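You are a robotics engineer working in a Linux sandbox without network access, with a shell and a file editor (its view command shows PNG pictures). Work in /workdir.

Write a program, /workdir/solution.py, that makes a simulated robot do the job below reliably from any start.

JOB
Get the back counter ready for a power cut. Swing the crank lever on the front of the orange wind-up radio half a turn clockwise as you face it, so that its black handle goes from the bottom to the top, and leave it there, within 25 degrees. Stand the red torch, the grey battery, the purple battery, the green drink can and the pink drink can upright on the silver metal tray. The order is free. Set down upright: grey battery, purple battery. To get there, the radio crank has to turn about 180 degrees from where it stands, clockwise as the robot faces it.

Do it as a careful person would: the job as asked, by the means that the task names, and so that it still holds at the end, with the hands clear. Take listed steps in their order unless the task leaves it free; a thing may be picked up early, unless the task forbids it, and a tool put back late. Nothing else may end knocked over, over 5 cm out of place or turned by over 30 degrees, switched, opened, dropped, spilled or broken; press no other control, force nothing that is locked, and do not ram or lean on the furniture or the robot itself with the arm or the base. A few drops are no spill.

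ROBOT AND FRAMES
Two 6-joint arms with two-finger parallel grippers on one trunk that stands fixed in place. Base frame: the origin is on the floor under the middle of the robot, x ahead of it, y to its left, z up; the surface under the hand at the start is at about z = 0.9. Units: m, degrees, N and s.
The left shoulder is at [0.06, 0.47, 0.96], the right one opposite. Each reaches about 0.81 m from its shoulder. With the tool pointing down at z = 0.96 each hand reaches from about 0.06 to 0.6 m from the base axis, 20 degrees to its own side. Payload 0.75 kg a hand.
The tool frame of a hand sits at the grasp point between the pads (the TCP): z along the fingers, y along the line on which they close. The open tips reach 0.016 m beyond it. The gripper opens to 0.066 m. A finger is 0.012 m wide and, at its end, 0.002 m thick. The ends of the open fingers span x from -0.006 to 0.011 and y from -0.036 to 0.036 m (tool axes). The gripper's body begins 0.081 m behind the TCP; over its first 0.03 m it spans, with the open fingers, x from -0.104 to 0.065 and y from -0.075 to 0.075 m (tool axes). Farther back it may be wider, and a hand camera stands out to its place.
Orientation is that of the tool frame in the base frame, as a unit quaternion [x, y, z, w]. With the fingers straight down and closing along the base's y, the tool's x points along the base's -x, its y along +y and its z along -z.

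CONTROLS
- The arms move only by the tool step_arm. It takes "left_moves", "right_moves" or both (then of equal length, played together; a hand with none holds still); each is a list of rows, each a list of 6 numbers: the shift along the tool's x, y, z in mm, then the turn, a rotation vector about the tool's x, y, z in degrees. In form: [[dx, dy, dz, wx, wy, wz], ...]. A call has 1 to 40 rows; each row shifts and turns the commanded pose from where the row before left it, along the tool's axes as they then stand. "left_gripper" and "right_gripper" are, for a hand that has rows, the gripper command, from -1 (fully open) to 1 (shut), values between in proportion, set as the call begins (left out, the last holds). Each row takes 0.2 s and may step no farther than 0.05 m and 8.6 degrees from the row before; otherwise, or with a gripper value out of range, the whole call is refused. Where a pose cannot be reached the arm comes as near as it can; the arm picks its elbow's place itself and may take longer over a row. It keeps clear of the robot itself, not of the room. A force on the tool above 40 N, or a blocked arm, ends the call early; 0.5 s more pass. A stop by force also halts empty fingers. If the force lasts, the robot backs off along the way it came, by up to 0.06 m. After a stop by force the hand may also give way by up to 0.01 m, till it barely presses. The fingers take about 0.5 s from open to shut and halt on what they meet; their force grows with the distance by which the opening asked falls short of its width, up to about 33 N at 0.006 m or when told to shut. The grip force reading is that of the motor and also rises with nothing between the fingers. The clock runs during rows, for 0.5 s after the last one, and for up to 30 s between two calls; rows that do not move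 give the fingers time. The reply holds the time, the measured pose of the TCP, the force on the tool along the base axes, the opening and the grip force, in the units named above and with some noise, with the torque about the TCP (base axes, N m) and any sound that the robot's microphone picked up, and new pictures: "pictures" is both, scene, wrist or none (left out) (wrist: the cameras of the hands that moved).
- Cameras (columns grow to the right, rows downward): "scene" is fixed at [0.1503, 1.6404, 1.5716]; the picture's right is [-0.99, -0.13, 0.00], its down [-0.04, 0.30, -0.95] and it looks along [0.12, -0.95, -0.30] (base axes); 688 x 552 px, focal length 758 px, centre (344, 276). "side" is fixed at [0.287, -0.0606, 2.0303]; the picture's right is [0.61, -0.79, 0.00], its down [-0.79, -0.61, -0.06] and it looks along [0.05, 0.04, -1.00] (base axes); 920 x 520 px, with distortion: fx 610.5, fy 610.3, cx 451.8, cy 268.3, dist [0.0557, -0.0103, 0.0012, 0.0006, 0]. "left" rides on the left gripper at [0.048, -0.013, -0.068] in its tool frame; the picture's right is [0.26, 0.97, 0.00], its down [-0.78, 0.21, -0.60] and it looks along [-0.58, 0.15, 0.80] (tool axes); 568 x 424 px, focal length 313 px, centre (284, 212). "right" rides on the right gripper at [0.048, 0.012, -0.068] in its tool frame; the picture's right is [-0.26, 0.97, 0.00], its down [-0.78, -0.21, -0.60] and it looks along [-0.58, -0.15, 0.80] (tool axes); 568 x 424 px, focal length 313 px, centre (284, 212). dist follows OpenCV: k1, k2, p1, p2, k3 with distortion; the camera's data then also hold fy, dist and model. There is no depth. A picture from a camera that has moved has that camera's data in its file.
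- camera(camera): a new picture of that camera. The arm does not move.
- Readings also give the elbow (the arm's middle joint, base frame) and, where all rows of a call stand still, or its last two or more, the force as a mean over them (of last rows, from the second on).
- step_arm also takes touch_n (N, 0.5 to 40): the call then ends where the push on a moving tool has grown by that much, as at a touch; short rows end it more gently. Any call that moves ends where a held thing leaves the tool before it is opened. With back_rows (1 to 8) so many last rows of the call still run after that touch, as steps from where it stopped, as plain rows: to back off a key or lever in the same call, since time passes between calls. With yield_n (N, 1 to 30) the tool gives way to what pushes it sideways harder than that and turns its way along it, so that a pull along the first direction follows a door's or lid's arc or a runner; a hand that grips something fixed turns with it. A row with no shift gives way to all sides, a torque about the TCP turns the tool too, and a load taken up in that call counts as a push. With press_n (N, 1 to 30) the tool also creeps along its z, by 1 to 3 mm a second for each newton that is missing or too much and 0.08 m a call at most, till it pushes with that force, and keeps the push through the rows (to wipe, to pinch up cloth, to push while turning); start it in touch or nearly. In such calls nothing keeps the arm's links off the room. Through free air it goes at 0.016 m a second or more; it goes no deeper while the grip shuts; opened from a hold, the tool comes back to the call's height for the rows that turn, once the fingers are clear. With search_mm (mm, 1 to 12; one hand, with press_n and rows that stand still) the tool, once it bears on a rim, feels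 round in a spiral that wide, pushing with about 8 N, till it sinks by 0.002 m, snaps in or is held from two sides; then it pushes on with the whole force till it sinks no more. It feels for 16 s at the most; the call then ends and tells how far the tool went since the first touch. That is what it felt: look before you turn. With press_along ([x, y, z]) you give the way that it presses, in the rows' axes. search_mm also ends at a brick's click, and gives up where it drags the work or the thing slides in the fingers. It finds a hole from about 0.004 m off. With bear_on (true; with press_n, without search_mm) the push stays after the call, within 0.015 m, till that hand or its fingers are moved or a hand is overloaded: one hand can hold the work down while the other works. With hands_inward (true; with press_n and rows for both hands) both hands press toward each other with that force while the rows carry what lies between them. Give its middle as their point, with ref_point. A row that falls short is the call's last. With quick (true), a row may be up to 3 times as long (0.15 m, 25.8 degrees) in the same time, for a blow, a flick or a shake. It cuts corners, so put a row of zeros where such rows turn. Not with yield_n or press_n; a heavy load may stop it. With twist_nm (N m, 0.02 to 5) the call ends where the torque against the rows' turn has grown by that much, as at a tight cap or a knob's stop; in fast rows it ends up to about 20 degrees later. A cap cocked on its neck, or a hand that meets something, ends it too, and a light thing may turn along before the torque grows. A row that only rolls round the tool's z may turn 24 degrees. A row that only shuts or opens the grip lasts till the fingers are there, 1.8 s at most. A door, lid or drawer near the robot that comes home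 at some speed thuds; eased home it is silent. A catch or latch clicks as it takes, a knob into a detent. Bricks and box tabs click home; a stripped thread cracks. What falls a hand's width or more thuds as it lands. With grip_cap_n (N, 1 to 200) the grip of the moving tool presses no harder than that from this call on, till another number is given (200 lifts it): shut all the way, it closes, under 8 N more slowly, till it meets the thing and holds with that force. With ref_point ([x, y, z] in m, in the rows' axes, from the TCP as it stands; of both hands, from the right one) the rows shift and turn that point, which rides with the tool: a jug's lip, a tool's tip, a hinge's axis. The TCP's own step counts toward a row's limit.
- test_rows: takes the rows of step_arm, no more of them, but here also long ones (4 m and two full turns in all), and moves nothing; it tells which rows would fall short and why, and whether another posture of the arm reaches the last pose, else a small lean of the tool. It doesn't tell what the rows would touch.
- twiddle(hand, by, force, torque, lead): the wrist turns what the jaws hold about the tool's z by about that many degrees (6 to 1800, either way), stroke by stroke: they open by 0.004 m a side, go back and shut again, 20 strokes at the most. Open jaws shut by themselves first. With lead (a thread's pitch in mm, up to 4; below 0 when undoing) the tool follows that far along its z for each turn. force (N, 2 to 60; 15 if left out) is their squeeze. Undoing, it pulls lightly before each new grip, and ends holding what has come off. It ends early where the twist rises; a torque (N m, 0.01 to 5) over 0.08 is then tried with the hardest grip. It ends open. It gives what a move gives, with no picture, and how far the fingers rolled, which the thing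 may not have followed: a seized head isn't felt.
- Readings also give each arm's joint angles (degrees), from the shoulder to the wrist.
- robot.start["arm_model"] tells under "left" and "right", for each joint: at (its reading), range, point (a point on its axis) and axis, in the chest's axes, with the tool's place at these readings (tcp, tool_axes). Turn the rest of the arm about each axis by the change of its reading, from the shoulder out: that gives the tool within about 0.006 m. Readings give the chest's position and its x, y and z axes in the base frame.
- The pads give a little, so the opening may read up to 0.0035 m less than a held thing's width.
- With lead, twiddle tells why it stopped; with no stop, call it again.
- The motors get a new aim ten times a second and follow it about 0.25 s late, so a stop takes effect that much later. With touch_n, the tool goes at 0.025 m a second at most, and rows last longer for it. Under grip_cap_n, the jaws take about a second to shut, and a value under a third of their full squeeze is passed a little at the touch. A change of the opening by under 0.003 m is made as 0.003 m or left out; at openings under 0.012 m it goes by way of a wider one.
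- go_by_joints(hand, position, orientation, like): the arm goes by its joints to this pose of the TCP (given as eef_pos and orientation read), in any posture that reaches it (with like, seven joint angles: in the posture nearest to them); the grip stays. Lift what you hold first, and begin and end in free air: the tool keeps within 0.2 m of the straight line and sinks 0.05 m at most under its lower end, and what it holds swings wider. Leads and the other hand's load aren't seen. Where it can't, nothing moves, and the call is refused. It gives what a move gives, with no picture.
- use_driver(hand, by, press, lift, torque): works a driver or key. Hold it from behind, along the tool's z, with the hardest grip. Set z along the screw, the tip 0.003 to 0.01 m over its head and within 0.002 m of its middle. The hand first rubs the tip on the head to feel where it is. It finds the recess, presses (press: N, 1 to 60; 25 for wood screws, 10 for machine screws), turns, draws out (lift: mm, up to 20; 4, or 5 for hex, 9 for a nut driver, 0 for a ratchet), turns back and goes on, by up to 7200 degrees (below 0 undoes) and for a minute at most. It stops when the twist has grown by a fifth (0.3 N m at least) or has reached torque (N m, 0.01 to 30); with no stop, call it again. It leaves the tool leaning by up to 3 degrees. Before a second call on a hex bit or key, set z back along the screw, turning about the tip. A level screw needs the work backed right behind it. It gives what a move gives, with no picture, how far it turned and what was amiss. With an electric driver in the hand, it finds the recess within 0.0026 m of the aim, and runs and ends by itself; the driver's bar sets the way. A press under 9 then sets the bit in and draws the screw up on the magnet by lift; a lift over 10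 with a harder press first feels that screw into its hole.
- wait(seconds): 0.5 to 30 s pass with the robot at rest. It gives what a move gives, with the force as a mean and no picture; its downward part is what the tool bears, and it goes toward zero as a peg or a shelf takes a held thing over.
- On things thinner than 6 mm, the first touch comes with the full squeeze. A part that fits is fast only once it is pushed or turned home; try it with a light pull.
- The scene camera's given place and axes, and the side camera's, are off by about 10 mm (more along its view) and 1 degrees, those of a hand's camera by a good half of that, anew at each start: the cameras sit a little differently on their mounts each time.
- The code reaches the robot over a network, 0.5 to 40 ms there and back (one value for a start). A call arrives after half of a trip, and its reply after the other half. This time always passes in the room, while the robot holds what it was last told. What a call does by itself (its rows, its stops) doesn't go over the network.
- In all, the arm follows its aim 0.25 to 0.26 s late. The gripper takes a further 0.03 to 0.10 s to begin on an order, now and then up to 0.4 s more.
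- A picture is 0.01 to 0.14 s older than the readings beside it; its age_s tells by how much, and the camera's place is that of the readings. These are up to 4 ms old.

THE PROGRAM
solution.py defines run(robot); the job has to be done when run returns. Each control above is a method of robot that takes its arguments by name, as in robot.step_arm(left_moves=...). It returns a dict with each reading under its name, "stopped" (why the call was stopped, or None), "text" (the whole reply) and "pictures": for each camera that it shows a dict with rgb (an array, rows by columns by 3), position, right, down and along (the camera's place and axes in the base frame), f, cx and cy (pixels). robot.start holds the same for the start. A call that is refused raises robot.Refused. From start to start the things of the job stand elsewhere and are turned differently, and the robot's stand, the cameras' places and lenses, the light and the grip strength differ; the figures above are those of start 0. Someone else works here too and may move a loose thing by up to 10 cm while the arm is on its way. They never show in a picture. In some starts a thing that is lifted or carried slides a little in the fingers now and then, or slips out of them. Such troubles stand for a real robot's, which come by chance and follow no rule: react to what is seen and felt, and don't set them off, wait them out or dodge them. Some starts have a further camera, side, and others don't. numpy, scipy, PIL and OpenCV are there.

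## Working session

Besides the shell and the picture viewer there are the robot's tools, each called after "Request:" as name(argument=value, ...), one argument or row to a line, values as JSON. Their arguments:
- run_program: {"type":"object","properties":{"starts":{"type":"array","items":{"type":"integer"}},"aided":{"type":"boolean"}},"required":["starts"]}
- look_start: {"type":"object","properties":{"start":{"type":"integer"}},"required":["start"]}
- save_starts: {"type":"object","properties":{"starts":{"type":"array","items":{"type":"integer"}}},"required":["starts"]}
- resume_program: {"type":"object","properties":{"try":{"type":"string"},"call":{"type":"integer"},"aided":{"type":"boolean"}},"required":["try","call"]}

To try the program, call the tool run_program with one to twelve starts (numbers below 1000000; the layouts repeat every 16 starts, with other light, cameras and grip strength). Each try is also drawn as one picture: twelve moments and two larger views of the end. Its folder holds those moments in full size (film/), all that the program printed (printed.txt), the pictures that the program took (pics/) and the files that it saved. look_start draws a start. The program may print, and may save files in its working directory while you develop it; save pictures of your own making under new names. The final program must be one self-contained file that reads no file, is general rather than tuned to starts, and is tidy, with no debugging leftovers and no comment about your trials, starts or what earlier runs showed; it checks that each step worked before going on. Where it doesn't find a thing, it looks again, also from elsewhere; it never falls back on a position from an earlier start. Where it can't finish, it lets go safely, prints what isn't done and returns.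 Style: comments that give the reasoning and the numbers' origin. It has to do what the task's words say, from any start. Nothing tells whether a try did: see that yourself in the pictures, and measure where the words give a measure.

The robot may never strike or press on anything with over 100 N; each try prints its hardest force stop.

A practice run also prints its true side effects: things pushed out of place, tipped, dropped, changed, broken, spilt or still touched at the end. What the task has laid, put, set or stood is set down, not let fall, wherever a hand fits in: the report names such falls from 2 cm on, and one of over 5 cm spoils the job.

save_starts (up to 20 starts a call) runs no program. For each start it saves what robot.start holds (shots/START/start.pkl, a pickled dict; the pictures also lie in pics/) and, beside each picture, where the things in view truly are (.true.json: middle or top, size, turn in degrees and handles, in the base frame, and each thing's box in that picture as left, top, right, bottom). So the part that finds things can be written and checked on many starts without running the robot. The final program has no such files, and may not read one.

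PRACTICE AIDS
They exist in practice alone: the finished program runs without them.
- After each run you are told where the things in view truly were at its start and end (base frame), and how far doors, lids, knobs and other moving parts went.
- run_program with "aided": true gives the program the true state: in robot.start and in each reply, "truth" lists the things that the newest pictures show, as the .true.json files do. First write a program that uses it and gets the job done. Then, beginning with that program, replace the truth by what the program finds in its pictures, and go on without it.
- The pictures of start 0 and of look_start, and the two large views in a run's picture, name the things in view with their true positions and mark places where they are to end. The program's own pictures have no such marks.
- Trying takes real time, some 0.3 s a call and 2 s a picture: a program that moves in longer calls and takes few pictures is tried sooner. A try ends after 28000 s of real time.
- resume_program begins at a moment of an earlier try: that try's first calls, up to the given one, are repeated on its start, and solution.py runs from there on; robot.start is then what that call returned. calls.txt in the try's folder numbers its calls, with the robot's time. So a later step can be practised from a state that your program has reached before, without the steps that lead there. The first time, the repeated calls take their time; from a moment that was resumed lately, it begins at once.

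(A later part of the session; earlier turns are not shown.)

View /workdir/runs/045_start2013/film.png

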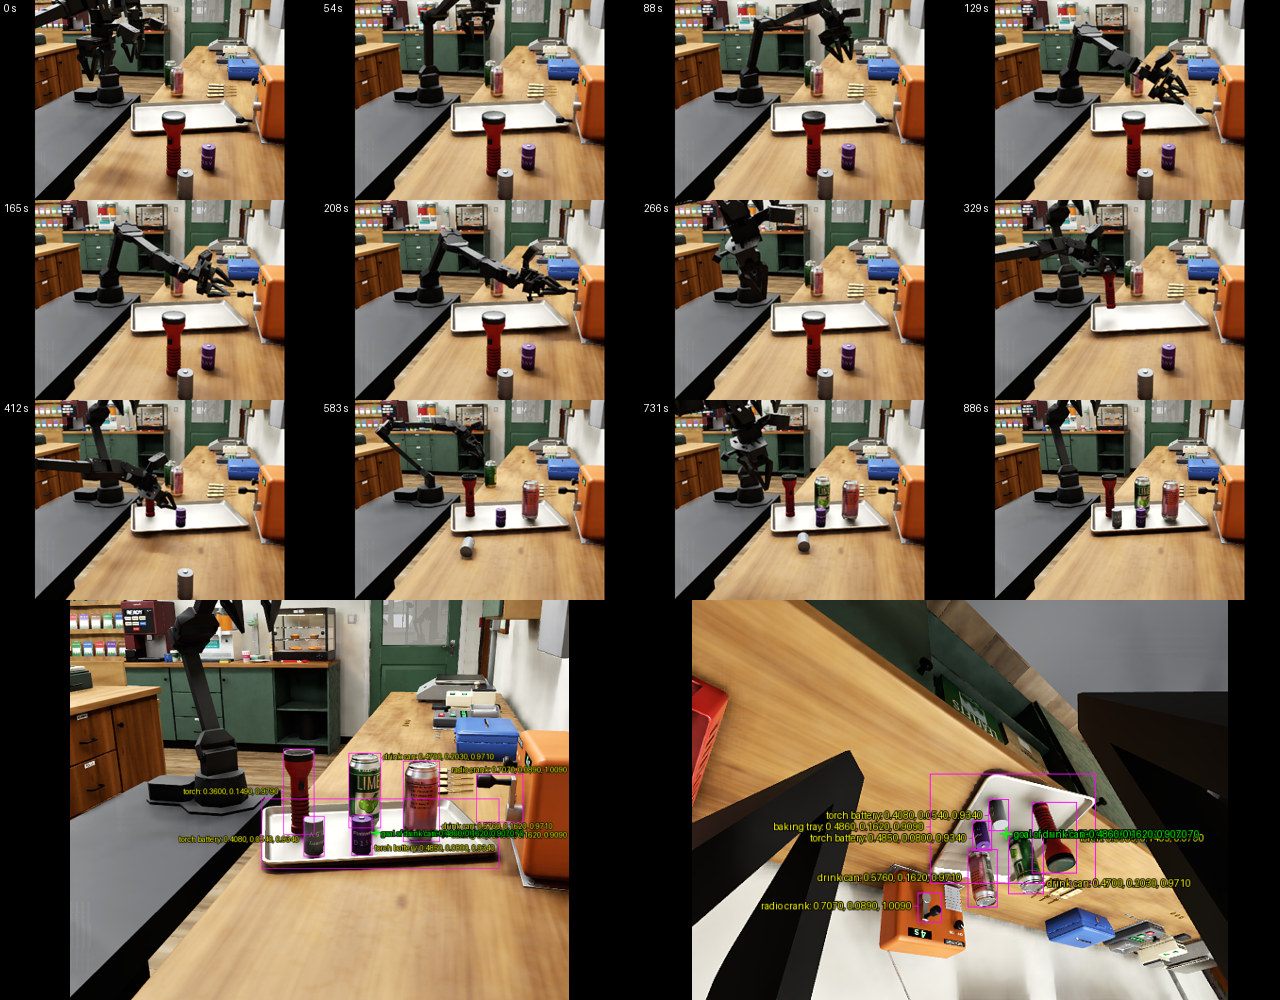

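```bash
cd /workdir && cat src/00_head.py src/10_geom.py src/20_view.py src/30_solids.py
```

```text
"""Get the back counter ready for a power cut: swing the radio's crank from the bottom to the top, and
stand the torch, two batteries and two cans on the tray.

Everything is found with the two hand cameras, by fitting models of the things to the edges and colours
in their pictures. A picture tells where a thing is from the hand, so the errors of the arm's readings
mostly cancel when the fingers go there.

The job runs as a loop: plan the order, hands, grasps and spots for what is left; look closely; do the
first step; look whether it worked. After a setback the hands get clear, the thing is looked for anew
and the plan is made again. At the end everything is looked at once more.

Lengths are in metres, forces in newtons, and angles in degrees unless said otherwise.
"""
from collections import Counter, defaultdict, namedtuple
from copy import copy
from functools import lru_cache

import cv2
import numpy as np
from scipy.spatial.transform import Rotation

TOP = 0.9                       # height of the counter
UP = np.array([0.0, 0.0, 1.0])
HANDS = ("left", "right")
SHOULDER = {"left": np.array([0.06, 0.47, 0.96]), "right": np.array([0.06, -0.47, 0.96])}
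INWARD = {"left": -1, "right": 1}   # sign of the azimuths that point toward the other arm
OPEN = 0.066                    # widest opening of a gripper
UPPER_ARM, FOREARM, WRIST_TO_TCP = 0.3059, 0.3, 0.2     # from robot.start["arm_model"]
RNG = np.random.default_rng(0)


# ---------------------------------------------------------------- geometry

def unit(v):
    return v / (np.linalg.norm(v, axis=-1, keepdims=True) + 1e-12)


def turn(vector):
    """Rotation matrix of a rotation vector in radians."""
    return cv2.Rodrigues(np.asarray(vector, float).reshape(3))[0]


def turn_vector(matrix):
    return Rotation.from_matrix(matrix).as_rotvec()


def tool_axes(poses):
    """Axes of poses given as (x, y, z, azimuth, lean, roll): the fingers lean from straight down
    toward the azimuth, and with no roll they close along a level line."""
    azimuth, lean, roll = (np.radians(poses[..., k:k + 1]) for k in (3, 4, 5))
    ahead = np.cos(azimuth) * [1, 0, 0] + np.sin(azimuth) * [0, 1, 0]
    left, z = np.cross(UP, ahead), np.sin(lean) * ahead - np.cos(lean) * UP
    x = np.cross(left, z)
    return np.stack([np.cos(roll) * x + np.sin(roll) * left, np.cos(roll) * left - np.sin(roll) * x, z], -1)


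def make_poses(points, azimuth, lean, roll=0.0):
    return np.stack(np.broadcast_arrays(*np.moveaxis(points, -1, 0), azimuth, lean, roll), -1).astype(float)


def shifted(poses, shift):
    return poses + np.concatenate([shift, 0 * shift], -1)


def backed(poses, distance):
    return shifted(poses, -distance * tool_axes(poses)[..., 2])


def heading(vector):
    return np.degrees(np.arctan2(vector[..., 1], vector[..., 0]))


def wrapped(degrees):
    return (degrees + 180) % 360 - 180


def at_height(points, z):
    level = np.asarray(points, float)[..., :2]
    return np.concatenate([level, np.full_like(level[..., :1], z)], -1)


def level_distance(a, b):
    return float(np.hypot(a[0] - b[0], a[1] - b[1]))


def elbow_for(hand, wrist):
    """Where the elbow is, and the angles of the shoulder (from upright) and of the elbow."""
    span = wrist - SHOULDER[hand]
    length = np.linalg.norm(span, axis=-1)
    inner, outer = (np.arccos(np.clip((a ** 2 + length ** 2 - b ** 2) / (2 * a * length), -1, 1))
                    for a, b in ((UPPER_ARM, FOREARM), (FOREARM, UPPER_ARM)))
    pitch = np.arccos(span[..., 2] / length) - inner
    upper = np.sin(pitch)[..., None] * unit(span * [1, 1, 0]) + np.cos(pitch)[..., None] * UP
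    return SHOULDER[hand] + UPPER_ARM * upper, np.stack([pitch, inner + outer], -1)


def wrist_joints(hand, tcp, axes):
    """The axes of the three joints that meet in the wrist, as columns."""
    wrist = tcp - WRIST_TO_TCP * axes[:, 2]
    forearm = unit(wrist - elbow_for(hand, wrist)[0])
    return np.array([forearm, unit(np.cross(forearm, axes[:, 2])), axes[:, 2]]).T


def ramp(x, zero, one):
    return np.clip((x - zero) / (one - zero), 0, 1)


def maximise(score, start, spread, rounds, samples=192):
    """Cross-entropy search: (best value, best row) of a function that scores many rows at once."""
    mean, root = np.array(start, float), np.diag(spread)
    best = mean
    for _ in range(rounds):
        rows = mean + RNG.normal(size=(samples, len(mean))) @ root.T
        rows[0] = best
        values = score(rows)
        elite = rows[np.argsort(-values)[:samples // 8]]
        best, steps, mean = elite[0], elite - mean, elite.mean(0)
        root = np.linalg.cholesky(0.5 * steps.T @ steps / len(steps) + 0.25 * root @ root.T)
    return float(values.max()), best


# ---------------------------------------------------------------- pictures

DIRECTIONS = 12     # edge directions that are told apart
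TILT_NOISE = 0.022  # radians by which the tilt that one picture shows differs from the hand's usual one


def log_colours(rgb, blur):
    """Log brightness, log red/green and log green/blue. The ratios hardly change with the light;
    the 14 keeps the grain of dark pixels out of them."""
    x = np.log(cv2.GaussianBlur(rgb.astype(np.float32), (0, 0), blur) + 14)
    return x.mean(2), x[..., 0] - x[..., 1], x[..., 1] - x[..., 2]


def colour_maps(rgb):
    """How much each pixel is of each colour, 0 to 1. The limits lie between the ratios that the
    paints show: wood (0.3, 0.45), radio (0.63, 0.8), torch (1.25, 0.1), purple cell (0.55, -0.7),
    bare metal and grey (0.05, 0.05), pink can (0.65, 0.15; 0.27, -0.14 where it mirrors the ceiling)."""
    light, rg, gb = log_colours(rgb, 1.2)
    lit = ramp(light, 3.6, 4.0)
    grey = ramp(np.hypot(rg - 0.04, 1.3 * (gb - 0.04)), 0.3, 0.17) * lit
    return {
        "grey": grey,
        "dark grey": grey * ramp(light - np.percentile(light, 80), -0.15, -0.35),
        "red": ramp(rg, 0.7, 0.9) * ramp(gb, 0.65, 0.45),
        "pink": ramp(rg, 0.38, 0.5) * ramp(rg, 1.0, 0.85) * ramp(rg - gb, 0.03, 0.2) * ramp(gb, -0.3, -0.15),
        "pale pink": ramp(rg, 0.1, 0.2) * ramp(rg, 0.65, 0.5) * ramp(gb, 0.02, -0.06) * ramp(gb, -0.5, -0.35),
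        "green": ramp(0.35 * gb - rg, 0.0, 0.15) * ramp(gb, 0.1, 0.25),
        "purple": ramp(gb, -0.05, -0.3) * ramp(rg, 0.0, 0.15),
        "orange": ramp(rg, 0.42, 0.52) * ramp(gb, 0.52, 0.66),
        "blue": ramp(rg, -0.1, -0.25) * ramp(gb, -0.15, -0.3),
        "black": ramp(light, 4.4, 4.0) * ramp(np.hypot(rg, gb), 0.55, 0.35),
    }


def edge_maps(rgb):
    """One map for each direction, near 1 on the ridge of an edge that runs that way: a set with
    narrow ridges, and one with wide ridges for rough searches."""
    x = cv2.GaussianBlur(rgb.astype(np.float32), (0, 0), 0.9)
    light = x.mean(2)
    layers = np.dstack([light, 1.5 * cv2.GaussianBlur(np.diff(x, axis=2), (0, 0), 0.9)])
    ambient = 8 * (cv2.GaussianBlur(light, (0, 0), 4)[..., None] + 14)     # 8 is Sobel's gain
    gx = cv2.Sobel(layers, cv2.CV_32F, 1, 0) / ambient
    gy = cv2.Sobel(layers, cv2.CV_32F, 0, 1) / ambient
    xx, yy, xy = (gx * gx).sum(2), (gy * gy).sum(2), (gx * gy).sum(2)
    energy = xx + yy + 1e-9
    # A slope of 3 % a pixel counts half: more than the wood's grain, less than any outline.
    ridge = (energy / cv2.dilate(energy, np.ones((3, 3), np.uint8))) ** 2 * energy / (energy + 0.03 ** 2)
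    narrow, wide = np.empty((2, DIRECTIONS, *light.shape), np.float16)
    for k, angle in enumerate(np.linspace(0, 2 * np.pi, DIRECTIONS, endpoint=False, dtype=np.float32)):
        thin = ridge * np.clip(((xx - yy) * np.cos(angle) + 2 * xy * np.sin(angle)) / energy, 0, 1) ** 4
        thick = cv2.dilate(thin, cv2.getStructuringElement(cv2.MORPH_ELLIPSE, (5, 5)))
        narrow[k] = 1.4 * cv2.GaussianBlur(thin, (0, 0), 0.7)
        # Lettering is edge all over once widened, so half of the neighbourhood's mean is taken off.
        wide[k] = 1.3 * cv2.GaussianBlur(thick, (0, 0), 1.5) - 0.65 * cv2.blur(thick, (19, 19))
    return narrow, wide


def finger_outlines(width):
    """Corners of each finger as its hand's camera sees it (tool frame): the outer edge, the tip
    and the inner edge. Triangulated from pictures at several openings."""
    corners = np.array([[0.0147, 0.0206, -0.0285], [0.0055, 0.0015, 0.016],
                        [-0.0043, 0.0, 0.016], [-0.0195, 0.004, -0.0285]]) + [0, width / 2, 0]
    return corners, corners * [1, -1, 1]


class Bias:
    """How a hand truly stands against its readings. The TCP itself is read well, but each wrist joint
    is off by a few degrees. That is learnt, by least squares, from how the upright things and the
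    square radio appear."""

    def __init__(self, hand):
        self.hand, self.mount = hand, np.zeros(3)       # the camera's shift from its given place
        self.weights, self.evidence = np.diag(np.radians([2.5, 1.8, 4.0]) ** -2), np.zeros(3)

    def tilt(self, tcp, axes):
        """The rotation vector from the axes as read to the true ones, and how far that may be off."""
        joints, spread = wrist_joints(self.hand, tcp, axes), np.linalg.inv(self.weights)
        return joints @ spread @ self.evidence, np.sqrt(np.trace(joints @ spread @ joints.T) / 3 + TILT_NOISE ** 2)

    def learn(self, view, tilt):
        """Take in the tilt that a view had left; an upright thing tells only its x and y."""
        rows = wrist_joints(self.hand, view.tcp, view.tool)[:len(tilt)]
        self.weights += rows.T @ rows / TILT_NOISE ** 2
        self.evidence += rows.T @ (view.tilt[:len(tilt)] + tilt) / TILT_NOISE ** 2


class View:
    """A picture of a hand's camera, made ready for matching models against it."""

    def __init__(self, picture, pose, width, bias):
        self.picture, self.bias, (self.tcp, self.tool) = picture, bias, pose
        self.rgb, self.focal, self.centre = picture["rgb"], picture["f"], np.array([picture["cx"], picture["cy"]])
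        self.colours = {name: np.float16(shade) for name, shade in colour_maps(self.rgb).items()}
        self.align()
        free = np.zeros(self.rgb.shape[:2], np.uint8)
        free[1:-1, 1:-1] = 1
        for corners in finger_outlines(width):
            a, b, c, d = self.project(self.tcp + corners @ (turn(self.tilt) @ self.tool).T)
            cv2.fillPoly(free, [np.int32([b + 6 * (a - b), b, c, c + 6 * (d - c)])], 0)
        self.free = cv2.erode(free, np.ones((7, 7), np.uint8))

    def align(self):
        """Place the camera by what is known of its hand's bias now."""
        self.tilt, self.doubt = self.bias.tilt(self.tcp, self.tool)
        self.axes = turn(self.tilt) @ np.array([self.picture[name] for name in ("right", "down", "along")]).T
        self.eye = self.tcp + turn(self.tilt) @ (self.picture["position"] - self.tcp + self.tool @ self.bias.mount)
        return self

    def without(self, patches):
        """The same view with some patches, and the black of an arm, counted as out of sight."""
        view = copy(self)
        view.free = self.free * (cv2.dilate(np.float32(self.colours["black"]), np.ones((5, 5), np.uint8)) < 0.5)
        for patch in patches:
            cv2.fillConvexPoly(view.free, patch, 0)
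        return view

    def project(self, points):
        local = (points - self.eye) @ self.axes
        return local[..., :2] / np.maximum(local[..., 2:], 0.002) * self.focal + self.centre

    def index(self, pixels):
        rows, columns = self.free.shape
        return (np.clip(pixels[..., 1], 0, rows - 1).astype(int),
                np.clip(pixels[..., 0], 0, columns - 1).astype(int))

    def shows(self, point):
        return (abs(self.project(point) - self.centre) < self.centre).all()

    @lru_cache(maxsize=1)       # they take 15 MB, so only those of the picture in use are kept
    def edges(self):
        """Edge maps of the picture in its full size, halved, and halved again."""
        return [edge_maps(cv2.resize(self.rgb, None, fx=scale, fy=scale, interpolation=cv2.INTER_AREA))
                for scale in (1, 0.5, 0.25)]

    def edge_match(self, points, tangents, weights, shrink, wide):
        """(share of an outline that lies on edges, share of it that is in sight)."""
        pixels = self.project(points)
        along = self.project(points + 0.01 * tangents) - pixels
        weights = weights * np.sqrt(np.hypot(along[..., 0], along[..., 1]))
        direction = np.round(np.arctan2(along[..., 0], -along[..., 1]) * DIRECTIONS / np.pi).astype(int)
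        i, j = self.index(pixels)
        seen = weights * self.free[i, j] / (weights.sum(-1, keepdims=True) + 1e-9)
        found = self.edges()[shrink][wide][direction % DIRECTIONS, i >> shrink, j >> shrink]
        return (seen * found).sum(-1), seen.sum(-1)

    def colour_match(self, colour, points, weights=1.0):
        """(share of the points that show a colour, share of them that is in sight)."""
        i, j = self.index(self.project(points))
        weights = np.broadcast_to(weights, i.shape)
        seen = weights * self.free[i, j] / (weights.sum(-1, keepdims=True) + 1e-9)
        return (seen * self.colours[colour][i, j]).sum(-1), seen.sum(-1)


def fit_mount(hand, pictures, pose):
    """How far the camera sits from its given place (tool frame), told by where the black fingers
    show. Several pictures are merged, so that the ground behind the fingers is bright all round."""
    merged = dict(pictures[-1], rgb=np.percentile([p["rgb"] for p in pictures], 75, axis=0))
    view = View(merged, pose, OPEN, Bias(hand))
    dark = (1 / (1 + (merged["rgb"].max(2) / 100) ** 6)).astype(np.float32)
    points, normals = [], []
    for side, (a, b, c, d) in zip((-1, 1), finger_outlines(OPEN)):
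        for start, end, count in ((b + 0.6 * (a - b), b, 20), (b, c, 10), (c, c + 0.8 * (d - c), 20)):
            line = view.tcp + np.linspace(start, end, count) @ view.tool.T
            du, dv = unit(view.project(line[-1]) - view.project(line[0]))
            points += list(line)
            normals += [[side * dv, -side * du]] * count
    points, normals, mount = np.array(points), np.array(normals), np.zeros(3)
    for blur, spread in ((12, 0.006), (4, 0.002), (1.5, 0.0006)):
        soft = cv2.GaussianBlur(dark, (0, 0), blur)

        def contrast(mounts):
            pixels = view.project(points - (mounts @ view.tool.T)[:, None])
            return (soft[view.index(pixels - blur * normals)] - soft[view.index(pixels + blur * normals)]).mean(1)

        quality, mount = maximise(contrast, mount, [spread] * 3, 8)
    return quality, mount


# ---------------------------------------------------------------- the things that stand

class Solid:
    """A shape that is round about an axis.

    sides: (radius, height, radius, height) of each stretch of its profile.
    rings: (radius, height, face, weight) of each circle that shows as an edge; face is 1 or -1
           where it bounds an end face, whose far half shows from that end as well.
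    head:  (radius, height) of a wide part that can hide the rest.
    """

    def __init__(self, sides, rings, head=None):
        self.sides, self.head = np.array(sides), head
        self.radius, self.height = self.sides[:, [0, 2]].max(), max(ring[1] for ring in rings)
        samples = []
        for r0, z0, r1, z1 in sides:
            count = max(2, round((z1 - z0) / 0.006))
            samples += [(r0 + (r1 - r0) * t, z0 + (z1 - z0) * t, (r1 - r0) / (z1 - z0), (z1 - z0) / count)
                        for t in (np.arange(count) + 0.5) / count]
        self.profile = np.array(samples).T
        self.rings = np.array([(*ring, a) for ring in rings for a in (np.arange(24) + 0.5) * np.pi / 12]).T

    def frame(self, eye, foot, axis):
        """Axes with z along the shape and x toward the camera, and the camera's x and z in them."""
        level = ((eye - foot) * axis).sum(-1, keepdims=True)
        toward = eye - foot - level * axis
        away = np.linalg.norm(toward, axis=-1, keepdims=True) + 1e-9
        return np.stack([toward / away, np.cross(axis, toward / away), axis], -2), away, level

    def in_sight(self, local, away, level):
        if self.head is None:
            return 1.0
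        x, y, z = np.moveaxis(local, -1, 0)
        t = (self.head[1] - z) / (level - z + 1e-9)
        return ~((t > 0.002) & (t < 1) & (np.hypot(x + (away - x) * t, y * (1 - t)) < self.head[0]))

    def outline(self, eye, foot, axis):
        """Points, tangents and weights of the edges that show, for many poses at once."""
        axes, away, level = self.frame(eye, foot, axis)
        r, z, slope, step = self.profile
        cos = np.clip((r + slope * (level - z)) / away, -1, 1)     # where the line of sight grazes it
        sin, one = np.sqrt(1 - cos * cos), np.ones_like(cos)
        points = [np.stack([r * cos, s * r * sin, z * one], -1) for s in (1, -1)]
        tangents = [np.stack([slope * cos, s * slope * sin, one], -1) * step[:, None] for s in (1, -1)]
        weights = [sin > 0.2] * 2
        r, z, face, weight, a = self.rings
        each = np.ones_like(away)[..., None]
        points.append(np.stack([r * np.cos(a), r * np.sin(a), z], -1) * each)
        tangents.append(np.stack([-r * np.sin(a), r * np.cos(a), 0 * a], -1) * each * np.pi / 12)
        weights.append(weight * ((np.cos(a) * away > r) | (face * (level - z) > 0)))
        points, tangents, weights = (np.concatenate(x, 1) for x in (points, tangents, weights))
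        return foot[:, None] + points @ axes, tangents @ axes, weights * self.in_sight(points, away, level)

    def band(self, eye, foot, axis, low, high):
        """Points on the surface between two heights and points just beside it, each with weights."""
        axes, away, level = self.frame(eye, foot, axis)
        if low == high:     # the top face, which shows from above only
            around = np.arange(8) * np.pi / 4
            for radii in ((0.3, 0.65), (1.25,)):
                local = np.array([[r * self.radius * np.cos(a), r * self.radius * np.sin(a), low]
                                  for r in radii for a in around])
                yield foot[:, None] + local @ axes, 1.0
            return
        z = np.linspace(low, high, max(2, round((high - low) / 0.015)))
        r = np.interp(z, self.profile[1], self.profile[0])
        graze = np.arccos(np.clip(r / away, 0, 1))
        for grow, shares in ((0.0, (-0.6, -0.3, 0.0, 0.3, 0.6)), (0.005, (-1, 1))):
            local = np.concatenate([np.stack([(r + grow) * np.cos(s * graze), (r + grow) * np.sin(s * graze),
                                              z + 0 * graze], -1) for s in shares], 1)
            yield foot[:, None] + local @ axes, self.in_sight(local, away, level)


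# Profiles as measured in close pictures.
CAN = Solid([(0.029, 0.0094, 0.029, 0.1186), (0.029, 0.1186, 0.0263, 0.126)],
            [(0.029, 0.0094, -1, 0.7), (0.029, 0.0175, 0, 1.0), (0.029, 0.1175, 0, 1.0), (0.0263, 0.127, 0, 0.5),
             (0.024, 0.134, 1, 1.3)])
TORCH = Solid([(0.0178, 0.0, 0.0178, 0.014), (0.0167, 0.014, 0.0167, 0.07), (0.0157, 0.07, 0.0157, 0.1043),
               (0.0157, 0.1043, 0.0256, 0.126), (0.0256, 0.126, 0.0256, 0.1385), (0.0265, 0.1385, 0.0265, 0.15)],
              [(0.0178, 0.0, -1, 1.0), (0.0265, 0.1385, 0, 1.0), (0.0265, 0.15, 1, 0.7)], head=(0.0265, 0.1385))
CELL = Solid([(0.0165, 0.0, 0.0165, 0.0585)], [(0.0165, 0.0, -1, 1.0), (0.0163, 0.0585, 1, 1.0)])

# Each thing's shape, and its colours as (colour, from height, to height, weight). The cans'
# labels are partly cream and mirror the wood, so their own colour weighs more where it shows.
LOOKS = {
    "red torch": (TORCH, [("red", 0.005, 0.132, 0.75), ("black", 0.141, 0.148, 0.25)]),
    "grey battery": (CELL, [("dark grey", 0.006, 0.052, 1.0)]),
    "purple battery": (CELL, [("purple", 0.006, 0.055, 1.0)]),
    "green can": (CAN, [("green", 0.022, 0.114, 0.7), ("pink", 0.022, 0.114, -0.7), ("grey", 0.131, 0.131, 0.7)]),
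    "pink can": (CAN, [("pink", 0.022, 0.114, 0.6), ("green", 0.022, 0.114, -0.7), ("grey", 0.131, 0.131, 0.7)]),
}
# A thing that lies is lit from above, which makes it paler, and a can's lid then mirrors the wood.
LYING_COLOURS = {
    "grey battery": [("grey", 0.006, 0.052, 0.8)],
    "green can": [("green", 0.022, 0.114, 1.0), ("grey", 0.119, 0.125, 0.3)],
    "pink can": [("pale pink", 0.022, 0.114, 2.0), ("red", 0.022, 0.114, -1.0), ("grey", 0.119, 0.125, 0.3)],
}
# The score, and the share of its outline, that a sighting needs to be believed on its own. By name and
# whether it lies, they are set above what a look-alike reaches: the radio's grille for a grey battery that
# stands, the tray's rim and the key tags for one that lies, and the basket's side for a torch that lies.
USUAL_PROOF = 0.72, 0.24
PROOF = {("grey battery", False): (0.72, 0.44), ("grey battery", True): (0.92, 0.5), ("red torch", True): (0.84, 0.5)}
PRIOR = 0.004           # what a pose one usual error off costs, as a share of the outline
COUNTER_GRID = np.mgrid[0.22:0.8:0.006, -0.9:0.9:0.006].reshape(2, -1).T


def lies(axis):
    return axis[2] < 0.7


def colours_of(name, axis):
    return LYING_COLOURS.get(name, LOOKS[name][1]) if lies(axis) else LOOKS[name][1]


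def colour_score(view, name, foot, axis):
    """High where a thing in this pose shows its colours and what lies beside it doesn't."""
    solid, bands = LOOKS[name][0], colours_of(name, axis[0])
    total = 0.0
    for colour, low, high, weight in bands:
        inside, beside = solid.band(view.eye, foot, axis, low, high)
        found, seen = view.colour_match(colour, *inside)
        total = total + weight * found / np.maximum(seen, 0.6)
        if weight > 0:
            found, seen = view.colour_match(colour, *beside)
            total = total - 0.6 * weight * found / np.maximum(seen, 0.3)
    return total


def peaks(rows, values, apart, count):
    """The best rows whose first two columns lie apart from each other."""
    chosen, values = [], values.copy()
    while len(chosen) < count and len(values) and values.max() > 0.3:
        chosen.append(rows[values.argmax()])
        values[np.linalg.norm(rows[:, :2] - chosen[-1][:2], axis=1) < apart] = -1
    return chosen


def middle_of(solid, place, axis):
    """The middle of a thing that stands or lies at a place on the counter."""
    return at_height(place, TOP + (solid.radius if lies(axis) else solid.height / 2))


def place_error(view, point):
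    """How far a seen place may be off: the hand's own error, and its tilt's over the distance."""
    return 0.004 + (view.doubt + 0.005) * np.linalg.norm(point - view.tcp)


class Sighting:
    """Where one picture shows a thing.

    foot, axis:  its pose as it appears from the hand; the fingers go by this.
    place:       the spot under its middle, with what is left of the camera's tilt taken out.
    error:       how far that may be off. At a flat angle of view, a small error in the camera's
                 tilt shifts a thing a long way along the line of sight.
    sure:        seen from above or from near by, so that this can't have happened.
    rise:        how much higher it appears than it would on the counter.
    clear:       good enough to be believed on its own.
    """

    def __init__(self, view, name, foot, axis, place, expected):
        solid = LOOKS[name][0]
        self.view, self.name, self.foot, self.axis, self.place = view, name, foot, axis, at_height(place, TOP)
        middle = foot + axis * solid.height / 2
        self.range, steep = np.linalg.norm(middle - view.eye), unit(view.eye - middle)[2]
        self.error = place_error(view, middle) * 0.6 / np.clip(steep, 0.15, 0.6)
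        self.sure = steep > 0.6 or self.range < 0.2
        self.rise = middle[2] - middle_of(solid, place, axis)[2]
        points, tangents, weights = solid.outline(view.eye, foot[None], axis[None])
        edges, seen = view.edge_match(points, tangents, weights, shrink_for(view, solid, middle, 110), False)
        self.seen = float(seen[0])
        self.enough = self.seen > (0.33 if expected else 0.6)      # less of it will do where it is known to be
        self.edges = float(edges[0]) / max(self.seen, 0.45 if expected else 0.6)
        self.colour = float(colour_score(view, name, foot[None], axis[None])[0])
        self.score = self.edges + 0.5 * self.colour
        least_score, least_edges = PROOF.get((name, lies(axis)), USUAL_PROOF)
        self.clear = self.score > least_score and self.edges > least_edges
        self.hull = cv2.convexHull(np.float32(np.clip(view.project(points[0]), -2000, 2000)))

    def agrees(self, other):
        """Whether this fits another sighting, or what is believed of the thing."""
        return (lies(self.axis) == lies(other.axis)
                and level_distance(self.place, other.place) < 1.3 * (self.error + other.error))

    def overlap(self, other):
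        """The share of this one's patch in the picture that the other's covers."""
        return cv2.intersectConvexConvex(self.hull, other.hull)[0] / (cv2.contourArea(self.hull) + 1e-6)


def shrink_for(view, solid, middle, pixels):
    """How often to halve the picture till the thing is no wider than so many pixels."""
    width = 2 * solid.radius * view.focal / np.linalg.norm(middle - view.eye)
    return int(np.clip(np.ceil(np.log2(width / pixels)), 0, 2))


def fit_thing(view, name, place, axis=UP, trust=None):
    """Fit a thing near a place and an axis. The rows are x and y, a stretch along the line of sight
    and two tilts. For an upright thing these stand for the camera's error; a lying one may point
    anywhere, and it slopes a little where it rests on its head or on the tray's rim."""
    solid = LOOKS[name][0]
    seed, lying = middle_of(solid, place, axis), lies(axis)
    across, doubts = ([np.cross(UP, axis), UP], [0.5, 0.07]) if lying else (np.eye(3)[:2], view.doubt)

    def poses(rows):
        middle = view.eye + (at_height(rows, seed[2]) - view.eye) * np.exp(rows[:, 2:3])
        axes = unit(axis + rows[:, 3:] @ across)
        level = middle if lying else middle + np.cross(np.cross(axes, UP), middle - view.tcp)
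        return middle - axes * solid.height / 2, axes, level

    def score(rows, pixels, wide):
        foot, axes, level = poses(rows)
        edges, seen = view.edge_match(*solid.outline(view.eye, foot, axes), shrink_for(view, solid, seed, pixels), wide)
        odd = ((rows[:, 3:] / doubts) ** 2).sum(1) + ((level[:, 2] - seed[2]) / 0.007) ** 2
        if trust:
            odd += ((level - seed)[:, :2] ** 2).sum(1) / trust ** 2
        return edges + 0.3 * (1 - seen) + 0.3 * colour_score(view, name, foot, axes) - PRIOR * odd

    spread = [solid.radius / 3, solid.radius / 3, 0.04, 0.15 if lying else 0.03, 0.03]
    best, row = -9.0, None
    for _ in range(3):      # labels hold many edges, so one search alone can get stuck
        _, rough = maximise(lambda rows: score(rows, 60, True), [*seed[:2], 0, 0, 0], spread, 6)
        value, fine = maximise(lambda rows: score(rows, 110, False), rough, [0.001, 0.001, 0.02, 0.02, 0.02], 7, 128)
        if value > best:
            best, row = value, fine
        if best < 0.42:     # not worth another search
            break
    return Sighting(view, name, *(x[0] for x in poses(row[None])), expected=bool(trust))


def best_seeds(view, name, middles, axes, shortlist):
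    """(place, axis) for the few poses that look most like the thing: a shortlist by colour, then by
    its rough outline as well."""
    if not len(middles):
        return []
    solid = LOOKS[name][0]
    feet = middles - axes * solid.height / 2
    values = colour_score(view, name, feet, axes)
    middles, feet, axes, values = (x[np.argsort(-values)[:shortlist]] for x in (middles, feet, axes, values))
    shrinks = np.array([shrink_for(view, solid, middle, 45) for middle in middles])
    for shrink in set(shrinks):
        k = shrinks == shrink
        values[k] = 0.5 * values[k] + view.edge_match(*solid.outline(view.eye, feet[k], axes[k]), shrink, True)[0]
    return [(row[:3], row[3:]) for row in peaks(np.c_[middles, axes], values, 1.2 * solid.radius, 3)]


def standing_seeds(view, name):
    """Where on the counter the picture suggests the thing standing."""
    solid, bands = LOOKS[name]
    feet = at_height(COUNTER_GRID, TOP)
    feet = feet[np.linalg.norm(feet - view.eye, axis=1) < 0.8]
    colour = "grey" if solid is CAN else bands[0][0]
    heights = np.array([0.92, 0.96, 1.0] if solid is CAN else [0.25, 0.5, 0.75]) * solid.height
    feet = feet[view.colour_match(colour, feet[:, None] + heights[:, None] * UP)[0] > 0.25]
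    return best_seeds(view, name, feet + UP * solid.height / 2, np.tile(UP, (len(feet), 1)), 600)


def lying_seeds(view, name, last):
    """Where the picture suggests the thing lying, within a roll of its last place. The two ends of a
    can or a cell look much alike, but what topples ends with its top away from where it stood."""
    solid = LOOKS[name][0]
    middles = at_height(COUNTER_GRID, TOP + solid.radius)
    middles = middles[np.linalg.norm(middles - last.place, axis=1) < 0.3]
    around = 0.6 * solid.radius * np.array([[0, 0, 0], [1, 0, 0], [-1, 0, 0], [0, 1, 0], [0, -1, 0]])
    middles = middles[view.colour_match(colours_of(name, 0 * UP)[0][0], middles[:, None] + around)[0] > 0.15]
    angles = np.tile(np.radians(np.arange(0, 360, 15)), len(middles))
    middles, axes = np.repeat(middles, 24, 0), np.c_[np.cos(angles), np.sin(angles), 0 * angles]
    likely = (solid is TORCH) | ((axes * (last.axis if lies(last.axis) else middles - last.place)).sum(1) > 0)
    return best_seeds(view, name, middles[likely], axes[likely], 6000)
```

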